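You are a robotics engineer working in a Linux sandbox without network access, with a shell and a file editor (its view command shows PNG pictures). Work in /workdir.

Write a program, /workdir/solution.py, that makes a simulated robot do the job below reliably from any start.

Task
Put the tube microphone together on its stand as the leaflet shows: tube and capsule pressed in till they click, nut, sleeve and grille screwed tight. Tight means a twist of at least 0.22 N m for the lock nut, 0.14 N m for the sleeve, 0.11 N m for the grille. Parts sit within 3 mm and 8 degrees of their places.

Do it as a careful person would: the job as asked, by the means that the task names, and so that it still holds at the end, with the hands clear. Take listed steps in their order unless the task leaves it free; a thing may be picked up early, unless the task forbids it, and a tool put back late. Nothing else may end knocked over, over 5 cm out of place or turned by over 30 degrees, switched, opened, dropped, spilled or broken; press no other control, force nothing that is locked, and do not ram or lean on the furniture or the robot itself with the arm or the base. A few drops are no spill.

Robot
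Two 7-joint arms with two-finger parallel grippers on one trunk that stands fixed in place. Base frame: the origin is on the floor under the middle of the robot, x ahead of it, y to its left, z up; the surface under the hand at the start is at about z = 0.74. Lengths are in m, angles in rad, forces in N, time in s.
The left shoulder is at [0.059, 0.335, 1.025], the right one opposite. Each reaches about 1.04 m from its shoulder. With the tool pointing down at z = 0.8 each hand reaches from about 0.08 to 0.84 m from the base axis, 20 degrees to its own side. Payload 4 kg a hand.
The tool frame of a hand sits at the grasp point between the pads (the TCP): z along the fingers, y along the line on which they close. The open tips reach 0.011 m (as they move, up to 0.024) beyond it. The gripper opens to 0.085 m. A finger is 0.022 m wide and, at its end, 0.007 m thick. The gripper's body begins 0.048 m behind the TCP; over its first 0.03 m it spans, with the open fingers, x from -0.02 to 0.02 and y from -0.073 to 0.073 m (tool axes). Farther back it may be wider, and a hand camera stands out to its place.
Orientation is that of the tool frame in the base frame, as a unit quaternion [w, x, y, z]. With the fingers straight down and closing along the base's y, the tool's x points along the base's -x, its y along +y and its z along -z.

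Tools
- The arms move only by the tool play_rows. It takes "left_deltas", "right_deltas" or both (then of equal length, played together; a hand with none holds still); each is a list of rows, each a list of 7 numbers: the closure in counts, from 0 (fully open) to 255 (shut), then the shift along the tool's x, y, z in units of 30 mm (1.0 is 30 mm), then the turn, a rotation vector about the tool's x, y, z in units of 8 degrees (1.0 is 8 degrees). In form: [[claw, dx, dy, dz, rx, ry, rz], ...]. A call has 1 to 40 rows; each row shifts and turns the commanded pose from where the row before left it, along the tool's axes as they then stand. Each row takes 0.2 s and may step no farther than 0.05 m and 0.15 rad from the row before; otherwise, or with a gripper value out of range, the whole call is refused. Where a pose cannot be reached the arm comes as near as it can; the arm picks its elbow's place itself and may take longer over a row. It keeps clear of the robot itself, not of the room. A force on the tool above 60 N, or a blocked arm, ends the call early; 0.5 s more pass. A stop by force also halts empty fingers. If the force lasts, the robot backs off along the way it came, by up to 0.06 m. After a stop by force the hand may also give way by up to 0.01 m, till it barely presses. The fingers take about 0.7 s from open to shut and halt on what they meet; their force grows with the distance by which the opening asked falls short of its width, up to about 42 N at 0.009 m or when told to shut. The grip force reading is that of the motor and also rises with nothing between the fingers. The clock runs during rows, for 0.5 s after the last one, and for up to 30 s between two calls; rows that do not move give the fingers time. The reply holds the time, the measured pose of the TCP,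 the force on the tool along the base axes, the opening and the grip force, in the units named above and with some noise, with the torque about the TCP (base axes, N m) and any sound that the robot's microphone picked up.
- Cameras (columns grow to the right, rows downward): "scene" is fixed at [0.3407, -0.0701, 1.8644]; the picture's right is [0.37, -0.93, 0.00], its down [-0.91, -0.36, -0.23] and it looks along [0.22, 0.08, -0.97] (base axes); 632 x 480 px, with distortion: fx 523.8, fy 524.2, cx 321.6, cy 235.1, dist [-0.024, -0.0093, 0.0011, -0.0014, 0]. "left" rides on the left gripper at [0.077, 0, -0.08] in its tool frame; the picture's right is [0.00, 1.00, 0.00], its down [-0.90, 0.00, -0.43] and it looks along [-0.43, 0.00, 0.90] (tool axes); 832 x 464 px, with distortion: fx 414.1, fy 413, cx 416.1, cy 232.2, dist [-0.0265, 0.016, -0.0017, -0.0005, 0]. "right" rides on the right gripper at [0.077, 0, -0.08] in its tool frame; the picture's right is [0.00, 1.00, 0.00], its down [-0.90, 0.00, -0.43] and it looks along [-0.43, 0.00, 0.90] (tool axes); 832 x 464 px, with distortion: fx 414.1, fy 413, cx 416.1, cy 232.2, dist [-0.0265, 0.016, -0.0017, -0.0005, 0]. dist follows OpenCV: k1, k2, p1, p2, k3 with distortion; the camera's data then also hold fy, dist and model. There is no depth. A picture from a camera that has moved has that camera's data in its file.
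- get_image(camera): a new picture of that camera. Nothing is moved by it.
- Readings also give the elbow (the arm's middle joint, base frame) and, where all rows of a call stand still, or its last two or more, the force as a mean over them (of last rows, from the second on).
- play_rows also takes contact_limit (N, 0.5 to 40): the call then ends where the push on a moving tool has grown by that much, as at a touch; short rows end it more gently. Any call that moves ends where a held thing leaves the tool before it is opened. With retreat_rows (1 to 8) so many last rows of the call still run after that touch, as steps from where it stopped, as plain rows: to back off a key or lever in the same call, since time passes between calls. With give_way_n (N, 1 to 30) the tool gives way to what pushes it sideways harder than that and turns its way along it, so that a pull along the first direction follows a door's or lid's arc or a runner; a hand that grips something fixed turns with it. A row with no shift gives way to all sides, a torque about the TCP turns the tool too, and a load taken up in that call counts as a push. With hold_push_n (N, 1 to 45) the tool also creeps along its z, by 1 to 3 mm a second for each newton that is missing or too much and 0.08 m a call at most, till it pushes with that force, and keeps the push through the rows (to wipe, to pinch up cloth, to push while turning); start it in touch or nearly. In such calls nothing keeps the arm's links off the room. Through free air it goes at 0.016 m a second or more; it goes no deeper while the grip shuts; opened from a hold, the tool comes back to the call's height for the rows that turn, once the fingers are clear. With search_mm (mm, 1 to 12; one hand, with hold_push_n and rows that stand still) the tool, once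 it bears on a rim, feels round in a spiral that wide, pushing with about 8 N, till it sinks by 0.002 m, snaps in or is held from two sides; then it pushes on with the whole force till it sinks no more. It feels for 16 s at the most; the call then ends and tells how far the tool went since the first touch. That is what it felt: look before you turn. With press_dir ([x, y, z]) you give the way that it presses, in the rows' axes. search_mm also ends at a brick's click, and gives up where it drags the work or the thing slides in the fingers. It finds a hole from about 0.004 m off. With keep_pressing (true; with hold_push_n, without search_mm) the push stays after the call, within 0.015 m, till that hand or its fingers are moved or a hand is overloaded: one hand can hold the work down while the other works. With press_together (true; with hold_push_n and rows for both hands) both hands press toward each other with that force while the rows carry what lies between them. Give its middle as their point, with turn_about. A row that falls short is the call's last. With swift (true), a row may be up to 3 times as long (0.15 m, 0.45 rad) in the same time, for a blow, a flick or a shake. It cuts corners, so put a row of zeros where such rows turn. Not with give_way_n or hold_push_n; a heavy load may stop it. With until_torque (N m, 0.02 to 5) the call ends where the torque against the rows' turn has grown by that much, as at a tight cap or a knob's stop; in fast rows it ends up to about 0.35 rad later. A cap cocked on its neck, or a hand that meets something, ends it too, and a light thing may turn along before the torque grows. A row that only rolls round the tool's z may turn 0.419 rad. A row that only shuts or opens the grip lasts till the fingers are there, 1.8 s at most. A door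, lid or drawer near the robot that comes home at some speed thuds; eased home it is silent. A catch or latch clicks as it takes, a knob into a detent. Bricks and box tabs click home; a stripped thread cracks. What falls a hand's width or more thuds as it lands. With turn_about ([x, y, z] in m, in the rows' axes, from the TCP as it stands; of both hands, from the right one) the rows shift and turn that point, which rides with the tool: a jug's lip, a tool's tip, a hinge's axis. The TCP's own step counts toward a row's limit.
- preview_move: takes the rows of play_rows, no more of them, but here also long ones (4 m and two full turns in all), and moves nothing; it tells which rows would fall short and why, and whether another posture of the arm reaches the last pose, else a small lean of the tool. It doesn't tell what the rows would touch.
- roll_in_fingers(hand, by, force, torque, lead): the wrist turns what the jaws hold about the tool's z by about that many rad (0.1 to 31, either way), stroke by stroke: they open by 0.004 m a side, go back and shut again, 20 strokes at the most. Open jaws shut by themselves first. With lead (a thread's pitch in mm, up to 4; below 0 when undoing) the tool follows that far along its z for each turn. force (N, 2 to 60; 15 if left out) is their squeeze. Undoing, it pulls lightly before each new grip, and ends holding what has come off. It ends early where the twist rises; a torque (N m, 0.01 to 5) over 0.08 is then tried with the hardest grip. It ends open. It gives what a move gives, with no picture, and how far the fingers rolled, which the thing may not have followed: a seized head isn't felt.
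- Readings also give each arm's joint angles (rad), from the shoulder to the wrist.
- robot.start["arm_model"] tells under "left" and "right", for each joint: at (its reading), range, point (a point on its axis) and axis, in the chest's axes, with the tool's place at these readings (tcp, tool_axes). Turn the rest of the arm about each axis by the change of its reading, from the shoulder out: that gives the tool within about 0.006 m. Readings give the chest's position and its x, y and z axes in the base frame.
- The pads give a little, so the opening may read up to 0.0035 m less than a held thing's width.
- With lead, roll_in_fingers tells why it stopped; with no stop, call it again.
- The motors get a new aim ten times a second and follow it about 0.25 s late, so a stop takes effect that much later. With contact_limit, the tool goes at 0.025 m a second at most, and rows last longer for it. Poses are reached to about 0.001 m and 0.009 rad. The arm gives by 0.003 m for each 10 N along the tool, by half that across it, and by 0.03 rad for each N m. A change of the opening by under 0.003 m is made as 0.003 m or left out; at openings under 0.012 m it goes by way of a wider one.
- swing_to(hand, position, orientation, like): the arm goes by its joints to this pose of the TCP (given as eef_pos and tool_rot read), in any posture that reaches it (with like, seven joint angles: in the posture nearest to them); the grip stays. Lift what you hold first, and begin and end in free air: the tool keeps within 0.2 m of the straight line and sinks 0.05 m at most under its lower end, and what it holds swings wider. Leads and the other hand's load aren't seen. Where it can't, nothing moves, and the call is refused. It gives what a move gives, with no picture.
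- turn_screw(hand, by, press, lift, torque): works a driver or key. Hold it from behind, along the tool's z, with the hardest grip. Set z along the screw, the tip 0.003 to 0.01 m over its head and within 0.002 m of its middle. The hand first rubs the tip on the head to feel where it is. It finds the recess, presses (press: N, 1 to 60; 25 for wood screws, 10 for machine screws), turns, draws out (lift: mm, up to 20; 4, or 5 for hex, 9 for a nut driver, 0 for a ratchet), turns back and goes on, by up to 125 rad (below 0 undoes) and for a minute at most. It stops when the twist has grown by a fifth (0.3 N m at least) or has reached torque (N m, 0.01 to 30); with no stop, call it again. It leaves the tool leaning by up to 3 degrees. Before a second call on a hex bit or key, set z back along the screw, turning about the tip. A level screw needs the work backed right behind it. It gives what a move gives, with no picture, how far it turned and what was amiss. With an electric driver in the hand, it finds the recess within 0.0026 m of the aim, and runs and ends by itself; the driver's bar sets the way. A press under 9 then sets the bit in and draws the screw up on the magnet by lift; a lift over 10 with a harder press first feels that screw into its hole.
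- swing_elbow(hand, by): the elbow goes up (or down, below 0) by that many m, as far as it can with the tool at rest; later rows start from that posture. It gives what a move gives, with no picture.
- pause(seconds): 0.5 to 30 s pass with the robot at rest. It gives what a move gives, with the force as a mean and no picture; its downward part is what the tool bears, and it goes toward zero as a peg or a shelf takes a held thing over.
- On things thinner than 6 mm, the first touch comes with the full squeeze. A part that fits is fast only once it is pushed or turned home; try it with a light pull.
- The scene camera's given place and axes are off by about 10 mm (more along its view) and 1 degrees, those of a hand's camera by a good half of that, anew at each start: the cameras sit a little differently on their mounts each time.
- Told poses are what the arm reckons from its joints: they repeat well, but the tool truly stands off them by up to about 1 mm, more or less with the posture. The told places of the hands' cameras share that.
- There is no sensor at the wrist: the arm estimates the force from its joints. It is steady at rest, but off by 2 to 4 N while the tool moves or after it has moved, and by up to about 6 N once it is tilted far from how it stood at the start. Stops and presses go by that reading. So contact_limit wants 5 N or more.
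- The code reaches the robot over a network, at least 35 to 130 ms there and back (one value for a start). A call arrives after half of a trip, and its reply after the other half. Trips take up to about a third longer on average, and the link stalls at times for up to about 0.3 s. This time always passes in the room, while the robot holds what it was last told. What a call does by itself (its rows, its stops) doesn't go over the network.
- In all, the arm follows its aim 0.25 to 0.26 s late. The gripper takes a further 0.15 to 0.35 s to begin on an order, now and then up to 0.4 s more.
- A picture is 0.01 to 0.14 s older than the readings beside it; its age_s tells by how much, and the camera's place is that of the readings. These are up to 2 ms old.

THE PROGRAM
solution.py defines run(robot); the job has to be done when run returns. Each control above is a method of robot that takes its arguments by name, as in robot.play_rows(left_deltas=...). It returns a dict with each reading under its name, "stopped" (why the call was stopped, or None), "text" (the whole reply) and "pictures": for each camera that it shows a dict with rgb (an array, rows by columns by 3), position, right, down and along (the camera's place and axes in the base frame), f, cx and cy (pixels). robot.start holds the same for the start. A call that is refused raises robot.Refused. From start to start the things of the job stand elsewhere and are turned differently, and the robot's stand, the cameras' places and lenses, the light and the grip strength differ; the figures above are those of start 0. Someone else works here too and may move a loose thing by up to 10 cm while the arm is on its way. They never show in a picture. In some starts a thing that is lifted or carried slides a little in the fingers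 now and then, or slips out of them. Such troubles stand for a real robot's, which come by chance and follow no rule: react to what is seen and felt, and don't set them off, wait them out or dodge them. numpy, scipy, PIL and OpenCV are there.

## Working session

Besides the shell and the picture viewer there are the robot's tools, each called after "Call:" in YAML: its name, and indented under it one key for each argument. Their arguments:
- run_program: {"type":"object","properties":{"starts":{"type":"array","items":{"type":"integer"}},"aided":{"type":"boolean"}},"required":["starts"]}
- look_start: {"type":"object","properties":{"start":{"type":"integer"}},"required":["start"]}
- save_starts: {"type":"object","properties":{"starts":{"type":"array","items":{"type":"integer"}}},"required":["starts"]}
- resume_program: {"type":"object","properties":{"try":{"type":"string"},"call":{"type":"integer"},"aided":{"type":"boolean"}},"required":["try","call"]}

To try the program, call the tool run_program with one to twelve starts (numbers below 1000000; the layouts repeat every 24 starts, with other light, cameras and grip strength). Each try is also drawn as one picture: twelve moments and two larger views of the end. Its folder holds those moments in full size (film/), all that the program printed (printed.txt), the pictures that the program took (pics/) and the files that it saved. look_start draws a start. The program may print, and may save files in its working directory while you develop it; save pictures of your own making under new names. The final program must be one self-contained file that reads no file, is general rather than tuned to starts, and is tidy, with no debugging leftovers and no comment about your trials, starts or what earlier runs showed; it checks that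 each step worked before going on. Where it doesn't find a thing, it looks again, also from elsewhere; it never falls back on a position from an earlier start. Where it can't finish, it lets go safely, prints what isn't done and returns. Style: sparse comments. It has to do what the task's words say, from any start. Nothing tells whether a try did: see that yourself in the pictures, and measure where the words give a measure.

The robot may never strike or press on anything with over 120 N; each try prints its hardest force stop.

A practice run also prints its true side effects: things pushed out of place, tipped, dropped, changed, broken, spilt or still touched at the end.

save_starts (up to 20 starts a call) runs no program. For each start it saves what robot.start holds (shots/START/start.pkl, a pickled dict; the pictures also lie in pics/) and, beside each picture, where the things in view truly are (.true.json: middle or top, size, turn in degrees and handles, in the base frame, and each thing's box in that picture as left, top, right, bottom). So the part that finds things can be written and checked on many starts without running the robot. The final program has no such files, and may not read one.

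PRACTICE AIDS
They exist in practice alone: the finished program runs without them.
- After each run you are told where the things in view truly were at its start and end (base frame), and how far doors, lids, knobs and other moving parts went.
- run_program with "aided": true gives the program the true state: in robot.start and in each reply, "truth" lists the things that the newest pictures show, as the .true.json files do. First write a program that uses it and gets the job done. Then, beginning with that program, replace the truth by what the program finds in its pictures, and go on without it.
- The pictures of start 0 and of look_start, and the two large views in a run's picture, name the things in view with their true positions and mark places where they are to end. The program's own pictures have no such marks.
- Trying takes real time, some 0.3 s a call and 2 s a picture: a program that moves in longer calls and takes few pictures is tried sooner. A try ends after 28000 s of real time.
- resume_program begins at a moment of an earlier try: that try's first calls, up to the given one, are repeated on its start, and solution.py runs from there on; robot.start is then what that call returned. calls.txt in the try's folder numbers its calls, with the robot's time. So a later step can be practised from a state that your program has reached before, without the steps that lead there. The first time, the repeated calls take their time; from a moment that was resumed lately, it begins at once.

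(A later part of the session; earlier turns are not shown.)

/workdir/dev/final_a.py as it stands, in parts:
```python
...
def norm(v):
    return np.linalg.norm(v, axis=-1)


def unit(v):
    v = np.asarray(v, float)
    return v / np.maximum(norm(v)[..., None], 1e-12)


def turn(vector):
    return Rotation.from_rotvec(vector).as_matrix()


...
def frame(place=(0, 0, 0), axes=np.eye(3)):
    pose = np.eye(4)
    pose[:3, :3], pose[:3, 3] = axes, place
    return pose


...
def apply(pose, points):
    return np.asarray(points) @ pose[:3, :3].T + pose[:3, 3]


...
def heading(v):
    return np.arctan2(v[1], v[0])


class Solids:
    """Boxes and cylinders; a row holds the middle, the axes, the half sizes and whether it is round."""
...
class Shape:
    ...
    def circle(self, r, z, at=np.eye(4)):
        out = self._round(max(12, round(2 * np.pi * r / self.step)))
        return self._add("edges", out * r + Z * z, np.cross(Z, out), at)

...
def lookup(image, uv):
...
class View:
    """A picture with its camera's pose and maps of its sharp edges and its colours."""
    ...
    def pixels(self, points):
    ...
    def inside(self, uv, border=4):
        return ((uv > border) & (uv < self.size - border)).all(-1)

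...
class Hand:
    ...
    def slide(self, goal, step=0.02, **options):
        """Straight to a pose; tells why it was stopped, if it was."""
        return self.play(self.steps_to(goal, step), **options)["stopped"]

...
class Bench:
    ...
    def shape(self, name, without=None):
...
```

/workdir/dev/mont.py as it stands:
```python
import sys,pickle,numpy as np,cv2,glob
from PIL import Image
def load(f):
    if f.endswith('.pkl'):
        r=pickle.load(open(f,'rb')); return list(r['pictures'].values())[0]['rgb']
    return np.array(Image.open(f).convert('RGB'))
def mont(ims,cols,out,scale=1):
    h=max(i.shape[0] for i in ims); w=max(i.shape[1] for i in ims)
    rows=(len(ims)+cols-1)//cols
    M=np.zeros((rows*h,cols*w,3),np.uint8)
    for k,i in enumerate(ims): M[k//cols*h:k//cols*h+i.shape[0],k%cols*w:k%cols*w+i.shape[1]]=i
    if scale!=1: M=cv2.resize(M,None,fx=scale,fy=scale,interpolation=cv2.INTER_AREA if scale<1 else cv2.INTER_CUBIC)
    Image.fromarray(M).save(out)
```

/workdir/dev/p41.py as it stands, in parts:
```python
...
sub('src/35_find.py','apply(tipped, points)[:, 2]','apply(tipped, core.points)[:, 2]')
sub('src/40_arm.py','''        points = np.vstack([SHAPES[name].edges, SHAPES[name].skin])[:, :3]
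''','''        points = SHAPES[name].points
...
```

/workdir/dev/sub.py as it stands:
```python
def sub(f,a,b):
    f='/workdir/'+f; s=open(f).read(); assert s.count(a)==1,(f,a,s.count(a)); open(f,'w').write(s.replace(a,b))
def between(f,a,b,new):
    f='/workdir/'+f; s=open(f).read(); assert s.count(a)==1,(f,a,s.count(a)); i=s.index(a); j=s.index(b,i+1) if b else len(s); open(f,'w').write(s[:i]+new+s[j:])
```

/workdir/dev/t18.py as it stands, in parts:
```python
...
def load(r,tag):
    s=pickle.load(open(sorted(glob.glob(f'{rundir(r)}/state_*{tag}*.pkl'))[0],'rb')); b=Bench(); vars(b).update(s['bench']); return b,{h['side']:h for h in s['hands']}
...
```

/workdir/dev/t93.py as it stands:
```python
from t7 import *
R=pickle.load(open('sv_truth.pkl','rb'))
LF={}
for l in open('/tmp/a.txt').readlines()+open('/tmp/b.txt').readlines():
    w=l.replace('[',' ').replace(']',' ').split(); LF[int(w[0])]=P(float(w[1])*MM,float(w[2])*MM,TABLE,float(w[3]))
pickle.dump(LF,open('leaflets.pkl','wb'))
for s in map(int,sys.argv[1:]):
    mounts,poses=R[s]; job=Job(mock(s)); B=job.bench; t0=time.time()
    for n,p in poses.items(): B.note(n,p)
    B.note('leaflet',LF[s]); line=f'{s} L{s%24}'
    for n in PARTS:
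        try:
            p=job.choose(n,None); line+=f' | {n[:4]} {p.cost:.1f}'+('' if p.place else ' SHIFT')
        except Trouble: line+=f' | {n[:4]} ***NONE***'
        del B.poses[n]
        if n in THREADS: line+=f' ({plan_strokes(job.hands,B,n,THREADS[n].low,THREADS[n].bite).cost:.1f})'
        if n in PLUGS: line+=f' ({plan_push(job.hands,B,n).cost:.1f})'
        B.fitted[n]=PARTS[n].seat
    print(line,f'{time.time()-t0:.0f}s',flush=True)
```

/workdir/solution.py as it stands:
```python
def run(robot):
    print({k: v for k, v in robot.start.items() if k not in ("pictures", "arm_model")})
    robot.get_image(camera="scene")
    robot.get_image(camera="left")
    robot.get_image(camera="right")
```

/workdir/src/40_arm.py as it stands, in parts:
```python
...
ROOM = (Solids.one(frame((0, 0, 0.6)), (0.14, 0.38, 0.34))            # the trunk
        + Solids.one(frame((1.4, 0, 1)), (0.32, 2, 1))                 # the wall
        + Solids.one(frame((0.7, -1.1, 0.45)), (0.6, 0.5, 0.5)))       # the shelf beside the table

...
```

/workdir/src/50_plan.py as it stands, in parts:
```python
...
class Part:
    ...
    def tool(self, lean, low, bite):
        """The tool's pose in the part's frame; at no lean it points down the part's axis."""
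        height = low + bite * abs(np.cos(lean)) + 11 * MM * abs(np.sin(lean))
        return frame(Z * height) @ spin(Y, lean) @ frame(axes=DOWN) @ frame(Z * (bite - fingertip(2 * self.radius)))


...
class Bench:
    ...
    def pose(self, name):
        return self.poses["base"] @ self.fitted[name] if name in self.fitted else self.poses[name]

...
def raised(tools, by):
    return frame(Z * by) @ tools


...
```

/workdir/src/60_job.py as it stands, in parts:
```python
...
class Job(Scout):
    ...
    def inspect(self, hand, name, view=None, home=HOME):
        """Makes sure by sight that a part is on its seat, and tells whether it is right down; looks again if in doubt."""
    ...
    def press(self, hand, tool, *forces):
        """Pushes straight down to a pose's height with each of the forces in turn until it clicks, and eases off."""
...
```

Call:
resume_program:
  try: "042_start512"
  call: 343

```text
start 512: the program ran to its end; ended at 1000 s after 3 calls; force stops 1, the hardest at 80 N; side effects: none; picture: runs/043_start512/film.png
truly, at the start (base frame, m): stand base middle [0.525, 0.227, 0.768], turned 90.0 degrees; rubber ring middle [0.738, 0.437, 0.745], turned -31.0 degrees; shock mount middle [0.704, 0.307, 0.751], turned 12.0 degrees; microphone body middle [0.683, 0.171, 0.763], turned 122.0 degrees; pop filter middle [0.79, -0.153, 0.851], turned -86.0 degrees; lock nut middle [0.679, 0.467, 0.749], turned -72.0 degrees; vacuum tube middle [0.503, -0.086, 0.75], turned -117.0 degrees; sleeve middle [0.625, 0.056, 0.763], turned 79.0 degrees; capsule middle [0.527, 0.039, 0.752], turned -178.0 degrees; grille middle [0.68, -0.051, 0.763], turned -42.0 degrees; parts holder middle [0.72, -0.157, 0.752], turned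 -86.0 degrees
truly, at the end (base frame, m): stand base middle [0.526, 0.227, 0.768], turned 90.0 degrees; shock mount middle [0.523, 0.227, 0.787], turned 90.0 degrees; microphone body middle [0.54, 0.227, 0.803], turned 74.0 degrees; pop filter middle [0.601, 0.227, 0.865], turned -90.0 degrees; lock nut middle [0.474, 0.227, 0.797], turned -47.0 degrees; sleeve middle [0.54, 0.227, 0.861], turned -149.0 degrees; grille middle [0.54, 0.227, 0.925], turned -78.0 degrees
{'stopped': 'stopped (left hand): the force on the tool passed its limit at 80 N (the readings are from after the stop); the commanded pose is now the measured one', 'text': 'time: 999.4\nleft_eef_pos: [0.9786, 0.1799, 1.3467]\nleft_tool_rot: [0.113, 0.687, 0.03, 0.718]\nleft_wrist_force: [-2.7, -7.0, 2.1]\nleft_wrist_torque: [0.32, -0.03, 1.27]\nleft_gripper_width: 0.0205\nleft_gripper_force: 0.0\nleft_joint angles: [0.218, 0.822, 0.105, 0.689, 1.321, 0.042, -1.597]\nleft_elbow: [0.3631, 0.268, 1.311]\nright_eef_pos: [0.2693, -0.5209, 1.0996]\nright_tool_rot: [0.0, -0.706, 0.708, -0.001]\nright_wrist_force: [-0.6, -0.9, 1.5]\nright_wrist_torque: [0.15, -0.05, -0.03]\nright_gripper_width: 0.0605\nright_gripper_force: 0.0\nright_joint angles: [-0.759, -0.07, -0.017, 1.754, 0.0, 1.456, -0.833]\nright_elbow: [0.0352, -0.3139, 1.4451]\nchest position: [-0.0002, -0.0001, 1.0249]\nchest axes: [[1.0, -0.0001, 0.0005], [0.0001, 1.0, 0.0001], [-0.0005, -0.0001, 1.0]]\nstops so far: 1, the hardest at 80 N\nstopped (left hand): the force on the tool passed its limit at 80 N (the readings are from after the stop); the commanded pose is now the measured one', 'time': 999.4, 'left_eef_pos': [0.9786, 0.1799, 1.3467], 'left_tool_rot': [0.113, 0.687, 0.03, 0.718], 'left_wrist_force': [-2.7, -7.0, 2.1], 'left_wrist_torque':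 [0.32, -0.03, 1.27], 'left_gripper_width': 0.0205, 'left_gripper_force': 0.0, 'left_joint angles': [0.218, 0.822, 0.105, 0.689, 1.321, 0.042, -1.597], 'left_elbow': [0.3631, 0.268, 1.311], 'right_eef_pos': [0.2693, -0.5209, 1.0996], 'right_tool_rot': [0.0, -0.706, 0.708, -0.001], 'right_wrist_force': [-0.6, -0.9, 1.5], 'right_wrist_torque': [0.15, -0.05, -0.03], 'right_gripper_width': 0.0605, 'right_gripper_force': 0.0, 'right_joint angles': [-0.759, -0.07, -0.017, 1.754, 0.0, 1.456, -0.833], 'right_elbow': [0.0352, -0.3139, 1.4451], 'chest position': [-0.0002, -0.0001, 1.0249], 'chest axes': [[1.0, -0.0001, 0.0005], [0.0001, 1.0, 0.0001], [-0.0005, -0.0001, 1.0]], 'stops so far': '1, the hardest at 80 N', 'stopped (left hand)': 'the force on the tool passed its limit at 80 N (the readings are from after the stop); the commanded pose is now the measured one'}
```

```bash
cd /workdir; cp dev/final_a.py solution.py; ls runs/043_start512/pics | tail -8; python3 - <<'E'
import cv2,numpy as np,glob
F=sorted(glob.glob('runs/043_start512/pics/*.png'),key=lambda f:int(f.split('/')[-1].split('_')[0]))[-3:]
ims=[cv2.imread(f) for f in F]; ims=[cv2.resize((255*(im/255.)**0.6).astype(np.uint8),(round(im.shape[1]*480/im.shape[0]),480)) for im in ims]
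cv2.imwrite('pics/a.png',np.hstack(ims[:2])); print(F)
E
```

```text
388_scene.json
388_scene.png
389_left.json
389_left.png
390_right.json
390_right.png
['runs/043_start512/pics/388_scene.png', 'runs/043_start512/pics/389_left.png', 'runs/043_start512/pics/390_right.png']
```

View /workdir/pics/a.png

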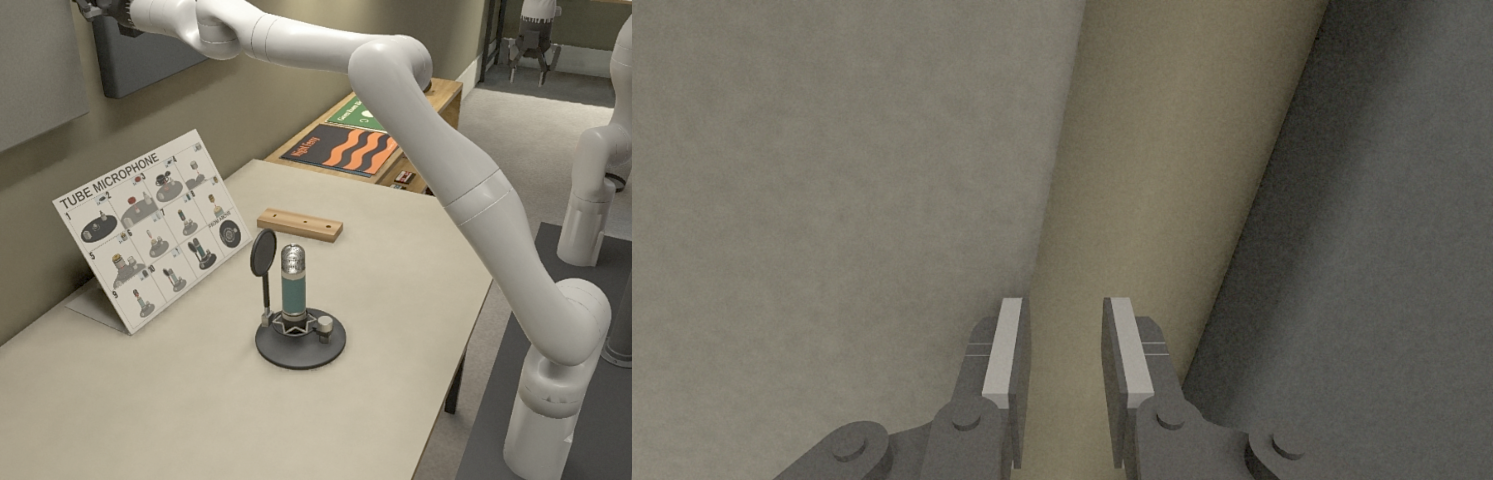

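```bash
cd /workdir/dev; cat > t103.py <<'E'
from common import *
def V(f):
    d=json.load(open(f[:-3]+'json')); d['rgb']=np.array(Image.open(f).convert('RGB')); return View(d),d
def ray(v,uv):
    K=np.array([[v.focal[0],0,v.centre[0]],[0,v.focal[1],v.centre[1]],[0,0,1]])
    a=cv2.undistortPoints(np.array([[uv]],float),K,v.lens)[0,0]; return unit(v.pose[:3,:3]@np.r_[a,1])
s,_=V('/workdir/runs/043_start512/pics/388_scene.png'); h,_=V('/workdir/runs/043_start512/pics/389_left.png')
print(s.pose[:3,3],h.pose[:3,3],s.size)
k=464/480
for name,(a,b),c in (('light',((1083,5),(1035,290)),(88,115)),('dark',((1325,5),(1185,390)),(104,95))):
    n=np.cross(ray(h,((a[0]-632)*k,a[1]*k)),ray(h,((b[0]-632)*k,b[1]*k))); r=ray(s,c); o=s.pose[:3,3]
    print(name,o+r*dot(h.pose[:3,3]-o,n)/dot(r,n))
for uv in ((0,347),(255,160)):
    r=ray(s,uv); o=s.pose[:3,3]; print('table back edge',o+r*(TABLE-o[2])/r[2])
ims=[]
for L in range(24):
    f=glob.glob(f'/workdir/shots/{L}/pics/*scene.png')[0]; v,d=V(f); im=(255*(d['rgb']/255.)**0.6).astype(np.uint8)
    for x,z,col in ((1.08,TABLE,(255,0,0)),(1.0,TABLE,(0,255,0)),(1.0,1.1,(0,255,255))):
        P_=v.pixels(np.c_[np.full(40,x),np.linspace(-0.8,1,40),np.full(40,z)])
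        for p in P_: cv2.circle(im,tuple(int(t) for t in np.clip(p,-99,999)),2,col,-1)
    cv2.putText(im,str(L),(10,30),0,1,(255,255,0),2); ims.append(cv2.resize(im,(316,240)))
cv2.imwrite('/workdir/pics/a.png',np.vstack([np.hstack(ims[k:k+6]) for k in range(0,24,6)])[...,::-1])
E
python3 t103.py
```

```text
[0.0869 1.0961 1.5717] [0.8987 0.2065 1.4138] [632 480]
light [1.0511 0.176  1.1193]
dark [1.1332 0.039  1.1091]
table back edge [1.0756 0.4962 0.74  ]
table back edge [ 1.076  -0.5026  0.74  ]
```

View /workdir/pics/a.png

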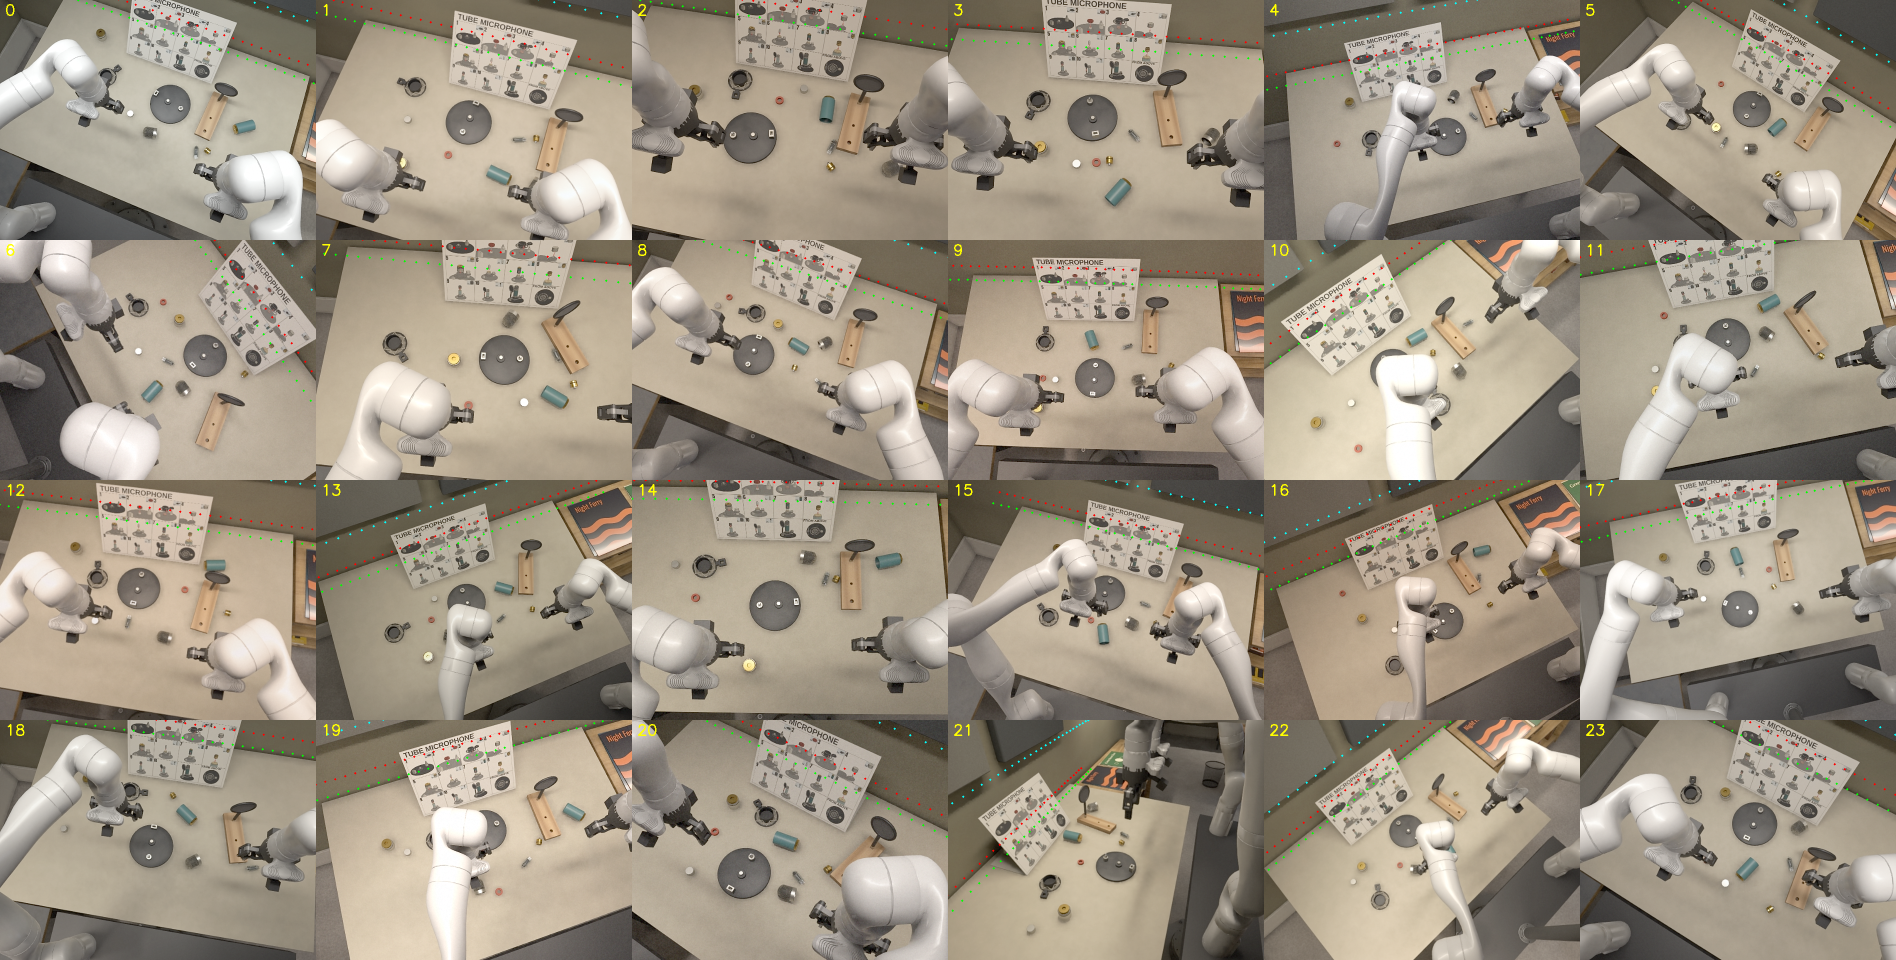

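```bash
cd /workdir/dev; cat > t104.py <<'E'
from common import *
LF=pickle.load(open('leaflets.pkl','rb')); R=pickle.load(open('sv_truth.pkl','rb'))
def V(f):
    d=json.load(open(f[:-3]+'json')); d['rgb']=np.array(Image.open(f).convert('RGB')); return View(d),d
ims=[]
for L in range(24):
    v,d=V(glob.glob(f'/workdir/shots/{L}/pics/*scene.png')[0])
    xs=np.arange(1.25,0.1,-0.004); ys=np.arange(0.9,-0.9,-0.004)
    G=np.stack(np.meshgrid(xs,ys,indexing='ij'),-1); G=np.concatenate([G,np.full(G.shape[:2]+(1,),TABLE)],-1)
    im=lookup(v.rgb,v.pixels(G)); g=im.mean(2)
    best=[]
    for x0 in np.arange(0.94,1.16,0.002):
        for yaw in np.arange(-10,10.1,0.5):
            y=np.r_[-0.48:-0.15:0.01,0.35:0.7:0.01]; p=np.c_[x0+np.tan(yaw*DEG)*y,y,np.full(len(y),TABLE)]
            a,b=v.pixels(p-X*0.006),v.pixels(p+X*0.006); ok=v.inside(a)&v.inside(b)
            dd=np.log((lookup(v.rgb,a).mean(1)+4)/(lookup(v.rgb,b).mean(1)+4))
            best.append(((np.clip(dd,-0.3,0.5)*ok).sum(),x0,yaw))
    sc,x0,yaw=max(best); s=[k for k in R if k%24==L][0]
    far=max(apply(p,PARTS[n].middle)[0] for n,p in R[s][1].items() if n in PARTS)
    print(L,f'edge x {x0:.3f} yaw {yaw} sc {sc:.0f} leaflet {LF[s][0,3]:.3f} {LF[s][1,3]:.2f} {heading(LF[s][:3,0])/DEG:.0f} gap {x0-LF[s][0,3]:.3f} farthest part {far:.2f}')
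E
python3 t104.py
```

```text
0 edge x 1.022 yaw 0.0 sc 24 leaflet 0.843 0.10 0 gap 0.179 farthest part 0.87
1 edge x 1.024 yaw -0.5 sc 30 leaflet 0.836 0.05 -2 gap 0.188 farthest part 0.78
2 edge x 0.978 yaw 0.0 sc 28 leaflet 0.791 0.15 0 gap 0.187 farthest part 0.72
3 edge x 1.058 yaw 0.5 sc 32 leaflet 0.842 0.14 0 gap 0.216 farthest part 0.77
4 edge x 1.084 yaw -0.5 sc 32 leaflet 0.809 0.16 2 gap 0.275 farthest part 0.80
5 edge x 1.038 yaw 1.0 sc 30 leaflet 0.841 0.14 -0 gap 0.197 farthest part 0.86
6 edge x 1.066 yaw -0.5 sc 12 leaflet 0.842 0.10 0 gap 0.224 farthest part 0.80
7 edge x 1.070 yaw -2.0 sc 28 leaflet 0.841 0.09 0 gap 0.229 farthest part 0.77
8 edge x 1.068 yaw 0.0 sc 20 leaflet 0.818 0.15 -5 gap 0.250 farthest part 0.79
9 edge x 1.036 yaw -1.0 sc 32 leaflet 0.808 0.10 -0 gap 0.228 farthest part 0.82
10 edge x 1.002 yaw -0.5 sc 24 leaflet 0.791 0.10 -0 gap 0.211 farthest part 0.69
11 edge x 0.988 yaw 0.0 sc 19 leaflet 0.790 0.10 0 gap 0.198 farthest part 0.76
12 edge x 1.040 yaw 0.0 sc 33 leaflet 0.839 0.08 0 gap 0.201 farthest part 0.83
13 edge x 1.054 yaw 0.5 sc 34 leaflet 0.842 0.10 0 gap 0.212 farthest part 0.78
14 edge x 1.054 yaw 0.0 sc 32 leaflet 0.833 0.10 -0 gap 0.221 farthest part 0.76
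15 edge x 1.016 yaw 1.0 sc 29 leaflet 0.778 0.20 0 gap 0.238 farthest part 0.78
16 edge x 0.988 yaw 0.5 sc 32 leaflet 0.792 0.10 0 gap 0.196 farthest part 0.82
17 edge x 1.050 yaw 1.5 sc 29 leaflet 0.840 0.09 -0 gap 0.210 farthest part 0.79
18 edge x 0.978 yaw 0.0 sc 34 leaflet 0.791 0.10 0 gap 0.187 farthest part 0.72
19 edge x 0.990 yaw -1.0 sc 33 leaflet 0.792 0.15 0 gap 0.198 farthest part 0.71
20 edge x 1.026 yaw 0.5 sc 18 leaflet 0.841 0.20 0 gap 0.185 farthest part 0.82
21 edge x 1.054 yaw 0.5 sc 14 leaflet 0.834 0.08 1 gap 0.220 farthest part 0.77
22 edge x 1.018 yaw 0.5 sc 34 leaflet 0.835 0.12 -1 gap 0.183 farthest part 0.73
23 edge x 0.994 yaw -0.5 sc 17 leaflet 0.790 0.09 0 gap 0.204 farthest part 0.74
```

```bash
cd /workdir; python3 - <<'E'
import sys; sys.path.insert(0,'/workdir/dev')
from sub import *
sub('src/40_arm.py','''        + Solids.one(frame((1.4, 0, 1)), (0.32, 2, 1))                 # the wall
''','''        + Solids.one(frame((1.4, 0, 1)), (0.41, 2, 1))                 # the wall, at its nearest
        + Solids.one(frame((1.4, 0, 1.6)), (0.46, 2, 0.51))            # the panels on it
''')
E
for r in runs/03[4-9]* runs/04[01]*; do grep -H "seated filter" $r/log.txt | tail -2 | head -1; done 2>/dev/null | sed 's/runs.//; s/.log.txt://' | cut -c1-130; cat dev/full.py | head -40; cd dev; (timeout 500 python3 t93.py $(seq 100 111) > /tmp/f1.txt 2>&1 &) ; timeout 500 python3 t93.py $(seq 112 123) > /tmp/f2.txt 2>&1; sleep 10; cat /tmp/f1.txt /tmp/f2.txt
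```

```text
035_start262  seated filter [ 0.8 -0.2 -0. ] z=[-0.005 -0.001  1.   ] hx=-5.4 sup 0.20 col 0.95 2 False
037_start336  seated filter [ 0.4 -0.3 -0.7] z=[ 0.003 -0.001  1.   ] hx=-1.1 sup 0.21 col 0.99 2 False
037_start353  seated filter [ 0.1 -0.2  1. ] z=[0.001 0.001 1.   ] hx=-1.6 sup 0.18 col 0.98 1 False
037_start355  seated filter [ 0.1 -0.5 -1.7] z=[-0.004 -0.006  1.   ] hx=-1.6 sup 0.16 col 0.99 2 False
037_start358  seated filter [0.3 0.  1.4] z=[0.002 0.004 1.   ] hx=-1.5 sup 0.26 col 0.97 1 False
038_start347  seated filter [ 0.5  0.  -1.4] z=[0.    0.002 1.   ] hx=2.4 sup 0.12 col 0.98 2 False
038_start357  seated filter [-0.   0.4 -0.1] z=[-0.002  0.006  1.   ] hx=0.2 sup 0.31 col 0.98 2 False
038_start402  seated filter [-0.7  0.8 -0.5] z=[0.004 0.004 1.   ] hx=-0.2 sup 0.32 col 0.98 2 False
038_start405  seated filter [-0.   0.7 -0.9] z=[-0.004  0.003  1.   ] hx=0.3 sup 0.34 col 0.99 2 False
038_start410  seated filter [-0.3  0.3 -0. ] z=[-0.005  0.002  1.   ] hx=3.4 sup 0.12 col 0.98 2 False
038_start413  seated filter [-0.1  0.2  1.9] z=[0.    0.003 1.   ] hx=-0.0 sup 0.52 col 0.98 2 False
039_start412  seated filter [ 0.5 -0.3 -0.5] z=[ 0.002 -0.007  1.   ] hx=0.1 sup 0.34 col 0.99 2 False
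039_start415  seated filter [-0.6  0.1 -0.4] z=[ 0.002 -0.01   1.   ] hx=0.3 sup 0.29 col 0.99 2 False
039_start416  seated filter [-0.2 -0.   2. ] z=[ 0.003 -0.013  1.   ] hx=-2.0 sup 0.42 col 0.93 2 False
039_start417  seated filter [ 0.2 -0.3  0.7] z=[-0.009  0.002  1.   ] hx=-0.9 sup 0.41 col 0.98 2 False
039_start418  seated filter [ 0.5 -0.1 -0.4] z=[-0.012  0.002  1.   ] hx=-1.7 sup 0.24 col 0.99 2 False
040_start414  seated filter [ 0.2 -0.1 -0.4] z=[-0.002 -0.     1.   ] hx=-0.0 sup 0.39 col 0.99 2 False
040_start420  seated filter [-0.2 -0.  -0.4] z=[ 0.014 -0.001  1.   ] hx=-0.0 sup 0.39 col 0.98 2 False
040_start421  seated filter [ 0.5 -0.1  1.5] z=[-0.013  0.01   1.   ] hx=2.2 sup 0.23 col 0.98 2 False
040_start422  seated filter [ 0.1  0.2 -0.7] z=[ 0.007 -0.003  1.   ] hx=-0.4 sup 0.33 col 0.98 2 False
040_start423  seated filter [-0.3 -0.2 22.6] z=[ 0.039 -0.025  0.999] hx=3.4 sup 0.03 col 0.32 NO 2 False
040_start424  seated filter [ 0.1 -0.1  0.1] z=[-0.002  0.012  1.   ] hx=-0.4 sup 0.38 col 0.98 2 False
041_start423  seated filter [0.1 0.1 1.4] z=[-0.002  0.002  1.   ] hx=0.9 sup 0.35 col 0.98 2 False
041_start428  seated filter [-0.2  0.   1.1] z=[-0.002 -0.001  1.   ] hx=0.3 sup 0.36 col 0.92 2 False
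041_start429  seated filter [0.1 0.  0.8] z=[-0.005  0.005  1.   ] hx=-0.1 sup 0.34 col 0.94 2 False
041_start430  seated filter [ 0.2 -0.1 -0.3] z=[0.002 0.003 1.   ] hx=0.3 sup 0.40 col 0.98 2 False
041_start431  seated filter [ 0.4  0.2 -0.1] z=[-0.002  0.004  1.   ] hx=0.4 sup 0.39 col 0.99 2 False
041_start446  seated filter [ 0.4  0.1 -0.3] z=[0.007 0.001 1.   ] hx=-0.7 sup 0.36 col 0.99 2 False
_run, _Job = run, Job
def run(robot):
    global Job
    job = begin(robot)
    if STATE:
        job.explore = lambda: True; work = job.work_on; done = list(job.done); job.done = []
        job.work_on = lambda name: name in done or work(name)
    Job = lambda robot: job
    try: _run(SPY)
    except Abort: say('ABORTED')
    print(f'calls {SPY.n} real {_time.time() - T0:.0f}s')
100 L4 | ring 0.9 | moun 0.6 | nut 0.9 (1.1) | body 1.4 | tube 2.3 (0.2) | slee 1.7 (0.7) | caps 1.3 (0.2) | gril 2.9 (0.8) | filt 0.9 8s
101 L5 | ring 0.8 | moun 0.8 | nut 0.8 (1.1) | body 1.3 | tube 0.8 (0.7) | slee 1.9 (2.0) | caps 1.2 (0.9) | gril 0.8 (2.2) | filt 6.5 14s
102 L6 | ring 0.9 | moun 0.7 | nut 1.1 (2.8) | body 1.3 | tube 0.7 (0.7) | slee 0.8 (2.2) | caps 2.8 SHIFT (1.1) | gril 0.8 (2.3) | filt 0.9 10s
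103 L7 | ring 0.9 | moun 0.6 | nut 0.9 (1.1) | body 1.3 | tube 2.4 SHIFT (0.2) | slee 0.8 (0.7) | caps 1.2 (0.3) | gril 2.0 (0.8) | filt 1.0 7s
104 L8 | ring 0.9 | moun 0.6 | nut 0.8 (1.1) | body 1.3 | tube 0.7 (0.2) | slee 0.9 (0.7) | caps 1.2 (0.2) | gril 1.4 (0.8) | filt 2.6 11s
105 L9 | ring 0.8 | moun 0.5 | nut 0.8 (1.1) | body 1.3 | tube 0.9 (0.2) | slee 1.3 (0.7) | caps 1.2 (0.2) | gril 0.7 (0.8) | filt 2.0 9s
106 L10 | ring 0.8 | moun 0.5 | nut 0.8 (1.6) | body 1.2 | tube 3.1 (0.2) | slee 1.8 (0.7) | caps 1.2 (0.3) | gril 0.6 (0.8) | filt 1.4 9s
107 L11 | ring 0.8 | moun 0.5 | nut 0.8 (1.1) | body 1.3 | tube 0.8 (0.2) | slee 1.7 (0.7) | caps 2.8 (0.2) | gril 1.2 (0.8) | filt 1.2 7s
108 L12 | ring 1.0 | moun 0.5 | nut 1.0 (2.5) | body 1.3 | tube 0.6 (0.7) | slee 3.0 (1.2) | caps 1.3 (0.7) | gril 0.8 (1.9) | filt 1.2 9s
109 L13 | ring 0.9 | moun 0.6 | nut 1.0 (2.4) | body 1.4 | tube 0.7 (0.7) | slee 1.0 (1.1) | caps 1.1 (0.7) | gril 1.0 (1.7) | filt 1.2 7s
110 L14 | ring 0.8 | moun 0.8 | nut 0.9 (1.1) | body 1.3 | tube 2.3 (0.2) | slee 1.8 (0.7) | caps 5.7 SHIFT (0.2) | gril 2.6 (0.8) | filt 1.0 8s
111 L15 | ring 1.0 | moun 0.7 | nut 1.1 (1.1) | body 1.5 | tube 0.9 (0.3) | slee 0.9 (0.7) | caps 1.0 (0.3) | gril 0.8 (0.8) | filt 0.8 5s
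112 L16 | ring 1.1 | moun 0.8 | nut 0.9 (1.1) | body 1.3 | tube 2.4 (0.2) | slee 0.9 (0.7) | caps 1.2 (0.2) | gril 1.1 (0.8) | filt 1.3 8s
113 L17 | ring 0.9 | moun 1.2 | nut 1.4 (1.1) | body 1.9 | tube 2.0 (0.3) | slee 2.4 (0.7) | caps 1.2 (0.4) | gril 1.2 (0.8) | filt 1.4 12s
114 L18 | ring 0.8 | moun 0.6 | nut 0.8 (1.1) | body 1.3 | tube 1.8 (0.2) | slee 0.7 (0.7) | caps 1.1 (0.2) | gril 0.8 (0.8) | filt 0.7 3s
115 L19 | ring 0.9 | moun 0.6 | nut 0.9 (1.1) | body 1.3 | tube 0.9 (0.2) | slee 1.0 (0.7) | caps 1.2 (0.3) | gril 0.7 (0.8) | filt 0.9 5s
116 L20 | ring 0.8 | moun 0.7 | nut 0.9 (1.1) | body 1.3 | tube 0.8 (0.2) | slee 1.1 (0.7) | caps 3.0 SHIFT (0.2) | gril 1.1 (0.8) | filt 0.9 7s
117 L21 | ring 0.9 | moun 0.6 | nut 0.8 (1.1) | body 1.3 | tube 0.7 (0.2) | slee 0.8 (0.7) | caps 1.0 (0.2) | gril 3.1 (0.8) | filt 1.9 10s
118 L22 | ring 0.8 | moun 0.7 | nut 0.9 (2.6) | body 1.2 | tube 2.9 (0.7) | slee 0.8 (1.9) | caps 2.5 (0.7) | gril 0.7 (2.1) | filt 1.2 9s
119 L23 | ring 0.9 | moun 0.5 | nut 0.9 (2.2) | body 1.2 | tube 3.1 SHIFT (0.3) | slee 0.7 (0.8) | caps 1.1 (0.7) | gril 0.9 (1.2) | filt 1.2 11s
120 L0 | ring 0.8 | moun 0.7 | nut 1.0 (1.6) | body 1.5 | tube 3.1 (0.7) | slee 0.7 (2.1) | caps 1.3 (0.9) | gril 0.8 (2.2) | filt 0.9 8s
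121 L1 | ring 0.9 | moun 1.1 | nut 0.9 (1.1) | body 1.4 | tube 0.9 (0.7) | slee 0.8 (1.8) | caps 2.6 SHIFT (0.7) | gril 0.7 (2.1) | filt 4.5 18s
122 L2 | ring 1.2 | moun 1.1 | nut 1.4 (1.1) | body 1.8 | tube 2.9 SHIFT (0.4) | slee 2.3 (0.7) | caps 1.4 (0.4) | gril 0.8 (0.8) | filt 1.0 11s
123 L3 | ring 1.3 | moun 1.4 | nut 1.4 (1.9) | body 1.6 | tube 1.8 (0.5) | slee 0.9 (0.7) | caps 1.7 (0.9) | gril 0.8 (1.1) | filt 0.7 8s
```

```bash
cd /workdir; python3 - <<'E'
import sys; sys.path.insert(0,'/workdir/dev')
from sub import *
between('src/60_job.py','    def sink_filter(','    def inspect(','''    def stand_upright(self, hand, tool):
        """Turns the filter about its foot until the hand is straight over the socket again."""
        foot = apply(hand.pose, hand.held[:3, 3])
        lean = np.cross(hand.pose[:3, 3] - tool[:3, 3], Z) / (hand.pose[2, 3] - foot[2])
        if norm(lean) > 0.4 * DEG:
            hand.slide(frame(foot, turn(0.9 * lean)) @ frame(-foot) @ hand.pose, step=0.001, contact_limit=12)

    def sink_filter(self, hand, tool):
        """Pushes the filter upright into its socket; tells whether it went, and else draws it out."""
        height = hand.pose[2, 3]
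        self.stand_upright(hand, tool)
        self.press(hand, tool, 20)
        if hand.pose[2, 3] < max(tool[2, 3] + 6.5 * MM, height - 6 * MM):
            self.stand_upright(hand, tool)
            return True
        hand.slide(raised(hand.pose, 0.02), step=0.004, contact_limit=30)
        return False

''')
E
for r in runs/041_*; do awk '/lowered filter/{f=1} f&&/^#/{n++; if(n<6) print} ' $r/log.txt | cut -c1-200; grep -B3 "lowered filter" $r/log.txt | grep "^#" | cut -c1-200|head -2;  echo; done; ls runs/042_start512/pics | grep png | head -16 | tr '\n' ' '
```

```text
#329 play_rows 25 rows claw 255 sum [-0.79  0.    0.21  0.    0.    0.  ] contact_limit=26.0 t=975.8 pos=[0.5629, 0.2413, 0.856] F=[-4.9, -11.5, 20.1] T=[-0.75, 0.7, -0.23] w=0.0127 g=44.1
#330 play_rows 3 rows claw 255 sum [ 0.48  0.01 -0.14  0.01  0.06 -0.01] t=977.8 pos=[0.5627, 0.2415, 0.8561] F=[-0.5, -3.3, 1.7] T=[-0.45, 0.33, -0.37] w=0.0127 g=44.2
#331 play_rows 1 rows claw 177 sum [0. 0. 0. 0. 0. 0.] t=979.1 pos=[0.5629, 0.2415, 0.8572] F=[-2.5, -4.3, 3.5] T=[-0.43, 0.52, -0.52] w=0.026 g=0.1
#332 play_rows 3 rows claw 177 sum [ 0.04  0.   -1.67  0.03 -0.01 -0.02] contact_limit=10 t=982.4 pos=[0.5559, 0.1942, 0.8704] F=[-2.4, -3.1, 3.6] T=[-0.6, 0.43, -0.44] w=0.026 g=0.0
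#333 get_image right
#327 play_rows 1 rows claw 255 sum [-0.29 -0.    0.07  0.03  0.   -0.  ] contact_limit=10 t=966.7 pos=[0.5622, 0.2418, 0.88] F=[-2.6, -3.6, 3.4] T=[-0.47, 0.35, -0.47] w=0.0127 g=43.5
#328 play_rows 21 rows claw 255 sum [-1.   -0.    0.27  0.    0.    0.  ] contact_limit=6 t=970.2 pos=[0.5627, 0.2417, 0.8656] F=[-2.8, -3.3, 4.5] T=[-0.58, 0.36, -0.31] w=0.0127 g=44.2 | ["stopped in

#353 play_rows 30 rows claw 255 sum [-0.96 -0.    0.26  0.    0.    0.  ] contact_limit=26.0 t=1043.8 pos=[0.4459, 0.193, 0.8541] F=[-2.1, -5.6, 23.5] T=[0.05, -0.07, 0.41] w=0.0123 g=39.3
#354 play_rows 3 rows claw 255 sum [ 0.5  -0.   -0.12  0.03  0.07 -0.03] t=1044.9 pos=[0.4461, 0.193, 0.8541] F=[0.0, -0.5, 2.4] T=[0.29, -0.28, 0.32] w=0.0123 g=40.0
#355 play_rows 1 rows claw 177 sum [0. 0. 0. 0. 0. 0.] t=1046.1 pos=[0.446, 0.1929, 0.8539] F=[-0.1, -0.3, 1.4] T=[0.23, -0.27, 0.34] w=0.0262 g=0.0
#356 play_rows 3 rows claw 177 sum [-0.01  0.   -1.67 -0.   -0.01  0.02] contact_limit=10 t=1048.7 pos=[0.44, 0.1444, 0.8667] F=[0.1, -0.9, 0.5] T=[0.52, 0.07, 0.03] w=0.0262 g=0.1
#357 get_image right
#351 play_rows 1 rows claw 255 sum [-0.29  0.    0.09 -0.01  0.    0.  ] contact_limit=10 t=1034.6 pos=[0.446, 0.1921, 0.8774] F=[0.1, -0.1, 0.2] T=[0.59, -0.25, 0.28] w=0.0123 g=40.1
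#352 play_rows 21 rows claw 255 sum [-1.    0.    0.27  0.    0.    0.  ] contact_limit=6 t=1037.2 pos=[0.446, 0.1925, 0.8685] F=[-1.4, -0.9, 1.2] T=[0.5, -0.18, 0.14] w=0.0123 g=39.7 | ["stopped in r

#318 play_rows 30 rows claw 255 sum [-0.85  0.01  0.49  0.    0.    0.  ] contact_limit=26.0 t=1003.9 pos=[0.4061, 0.117, 0.8585] F=[-1.4, 2.9, -0.4] T=[0.01, -0.31, -0.45] w=0.0129 g=39.9 | ["stopped
#319 play_rows 1 rows claw 255 sum [0. 0. 0. 0. 0. 0.] t=1004.7 pos=[0.406, 0.1169, 0.8585] F=[-1.3, 3.0, -0.8] T=[0.0, -0.37, -0.42] w=0.0129 g=39.8
#320 play_rows 1 rows claw 177 sum [0. 0. 0. 0. 0. 0.] t=1005.8 pos=[0.406, 0.1169, 0.8585] F=[-1.5, 3.0, -1.0] T=[0.03, -0.38, -0.4] w=0.0265 g=0.0
#321 play_rows 3 rows claw 177 sum [-0.    0.   -1.67  0.01  0.    0.01] contact_limit=10 t=1008.4 pos=[0.363, 0.1111, 0.8829] F=[0.6, 4.6, -0.5] T=[0.02, -0.14, -0.73] w=0.0265 g=0.1
#322 get_image right
#316 play_rows 1 rows claw 255 sum [-0.25  0.    0.15  0.    0.    0.  ] contact_limit=10 t=994.4 pos=[0.4062, 0.1159, 0.8825] F=[1.1, 3.0, -1.3] T=[0.0, -0.02, -0.34] w=0.0129 g=39.8
#317 play_rows 21 rows claw 255 sum [-0.89  0.    0.52  0.    0.    0.  ] contact_limit=6 t=997.1 pos=[0.4061, 0.1159, 0.8729] F=[0.0, 3.6, 0.6] T=[-0.04, -0.01, -0.35] w=0.0129 g=39.4 | ["stopped in 

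#404 play_rows 28 rows claw 255 sum [-0.88  0.    0.23  0.    0.    0.  ] contact_limit=26.0 t=1115.1 pos=[0.6145, 0.057, 0.8544] F=[-5.0, 4.8, 26.8] T=[-0.22, 1.02, 0.06] w=0.0128 g=41.6
#405 play_rows 3 rows claw 255 sum [ 0.45  0.   -0.09  0.04  0.04 -0.06] t=1116.3 pos=[0.6148, 0.0574, 0.8545] F=[0.5, 2.1, 5.3] T=[-0.41, 0.64, 0.03] w=0.0128 g=41.2
#406 play_rows 1 rows claw 177 sum [0. 0. 0. 0. 0. 0.] t=1117.5 pos=[0.6148, 0.0574, 0.8544] F=[0.1, 2.1, 4.5] T=[-0.45, 0.83, -0.04] w=0.0259 g=0.1
#407 play_rows 3 rows claw 177 sum [ 0.01 -0.01 -1.65  0.01 -0.02 -0.03] contact_limit=10 t=1120.2 pos=[0.5671, 0.0479, 0.8674] F=[1.9, 2.9, 4.2] T=[-0.26, 0.77, 0.02] w=0.0259 g=0.1
#408 get_image left
#402 play_rows 1 rows claw 255 sum [-0.28  0.    0.07 -0.01 -0.02 -0.01] contact_limit=10 t=1105.8 pos=[0.6141, 0.0574, 0.8803] F=[0.2, 3.0, 5.4] T=[-0.53, 0.91, 0.02] w=0.0128 g=41.7
#403 play_rows 21 rows claw 255 sum [-1.   -0.    0.27  0.    0.    0.  ] contact_limit=6 t=1108.9 pos=[0.6138, 0.057, 0.868] F=[1.9, 2.3, 5.2] T=[-0.42, 0.86, 0.26] w=0.0128 g=41.3 | ["stopped in row

#376 play_rows 29 rows claw 255 sum [-0.82  0.    0.47  0.    0.    0.  ] contact_limit=26.0 t=1134.6 pos=[0.5853, 0.0956, 0.8603] F=[-1.5, -0.6, 21.7] T=[0.39, 0.31, 0.44] w=0.0129 g=42.0
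#377 play_rows 3 rows claw 255 sum [ 0.41  0.01 -0.21 -0.01  0.07 -0.03] t=1135.8 pos=[0.5856, 0.0959, 0.8604] F=[3.6, -2.8, 0.4] T=[0.21, 0.05, 0.46] w=0.0129 g=41.1
#378 play_rows 1 rows claw 177 sum [0. 0. 0. 0. 0. 0.] t=1136.9 pos=[0.5852, 0.096, 0.8604] F=[3.2, -0.7, -0.9] T=[0.09, 0.22, 0.28] w=0.0264 g=0.1
#379 play_rows 3 rows claw 177 sum [ 0.01 -0.01 -1.67 -0.   -0.03 -0.01] contact_limit=10 t=1139.5 pos=[0.5437, 0.0822, 0.8852] F=[2.6, -1.8, 0.0] T=[0.18, 0.16, 0.38] w=0.0264 g=0.0
#380 get_image left
#374 play_rows 1 rows claw 255 sum [-0.25 -0.    0.14 -0.01  0.    0.01] contact_limit=10 t=1125.5 pos=[0.5851, 0.0964, 0.8858] F=[3.2, -1.6, -1.1] T=[0.18, 0.04, 0.41] w=0.0129 g=42.0
#375 play_rows 21 rows claw 255 sum [-0.89 -0.    0.52  0.    0.    0.  ] contact_limit=6 t=1128.2 pos=[0.5847, 0.0956, 0.8749] F=[3.4, -1.9, 1.0] T=[0.06, 0.16, 0.5] w=0.0129 g=42.1 | ["stopped in ro

#349 play_rows 29 rows claw 255 sum [-0.9  -0.    0.24  0.    0.    0.  ] contact_limit=26.0 t=1060.8 pos=[0.5924, 0.0032, 0.8551] F=[-5.0, -10.8, 21.1] T=[0.35, -0.06, 0.14] w=0.0127 g=45.7
#350 play_rows 3 rows claw 255 sum [ 0.44  0.01 -0.11  0.02  0.07 -0.03] t=1062.0 pos=[0.5925, 0.0034, 0.8552] F=[-1.4, -6.7, 1.1] T=[0.42, -0.25, 0.11] w=0.0127 g=45.7
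#351 play_rows 1 rows claw 177 sum [0. 0. 0. 0. 0. 0.] t=1063.2 pos=[0.5925, 0.0034, 0.8551] F=[0.1, -6.0, -0.1] T=[0.48, -0.32, 0.06] w=0.026 g=0.0
#352 play_rows 3 rows claw 177 sum [ 0.    0.   -1.66  0.02 -0.    0.01] contact_limit=10 t=1065.8 pos=[0.5835, -0.044, 0.8678] F=[1.5, -3.5, -0.3] T=[0.28, -0.35, 0.24] w=0.026 g=0.1
#353 get_image right
#347 play_rows 1 rows claw 255 sum [-0.29  0.01  0.07  0.   -0.   -0.  ] contact_limit=10 t=1051.5 pos=[0.5926, 0.0032, 0.8805] F=[-1.3, -3.5, 1.5] T=[0.0, -0.45, -0.06] w=0.0127 g=45.2
#348 play_rows 21 rows claw 255 sum [-1.   -0.    0.27  0.    0.    0.  ] contact_limit=6 t=1054.4 pos=[0.592, 0.0031, 0.8696] F=[-2.9, -5.3, 1.7] T=[0.24, -0.36, -0.23] w=0.0127 g=45.6 | ["stopped in

000_left.png 000_right.png 000_scene.png 004_left.png 006_left.png 011_left.png 017_right.png 019_right.png 022_right.png 025_right.png 028_right.png 032_right.png 037_left.png 040_left.png 044_left.png 047_left.png 
```

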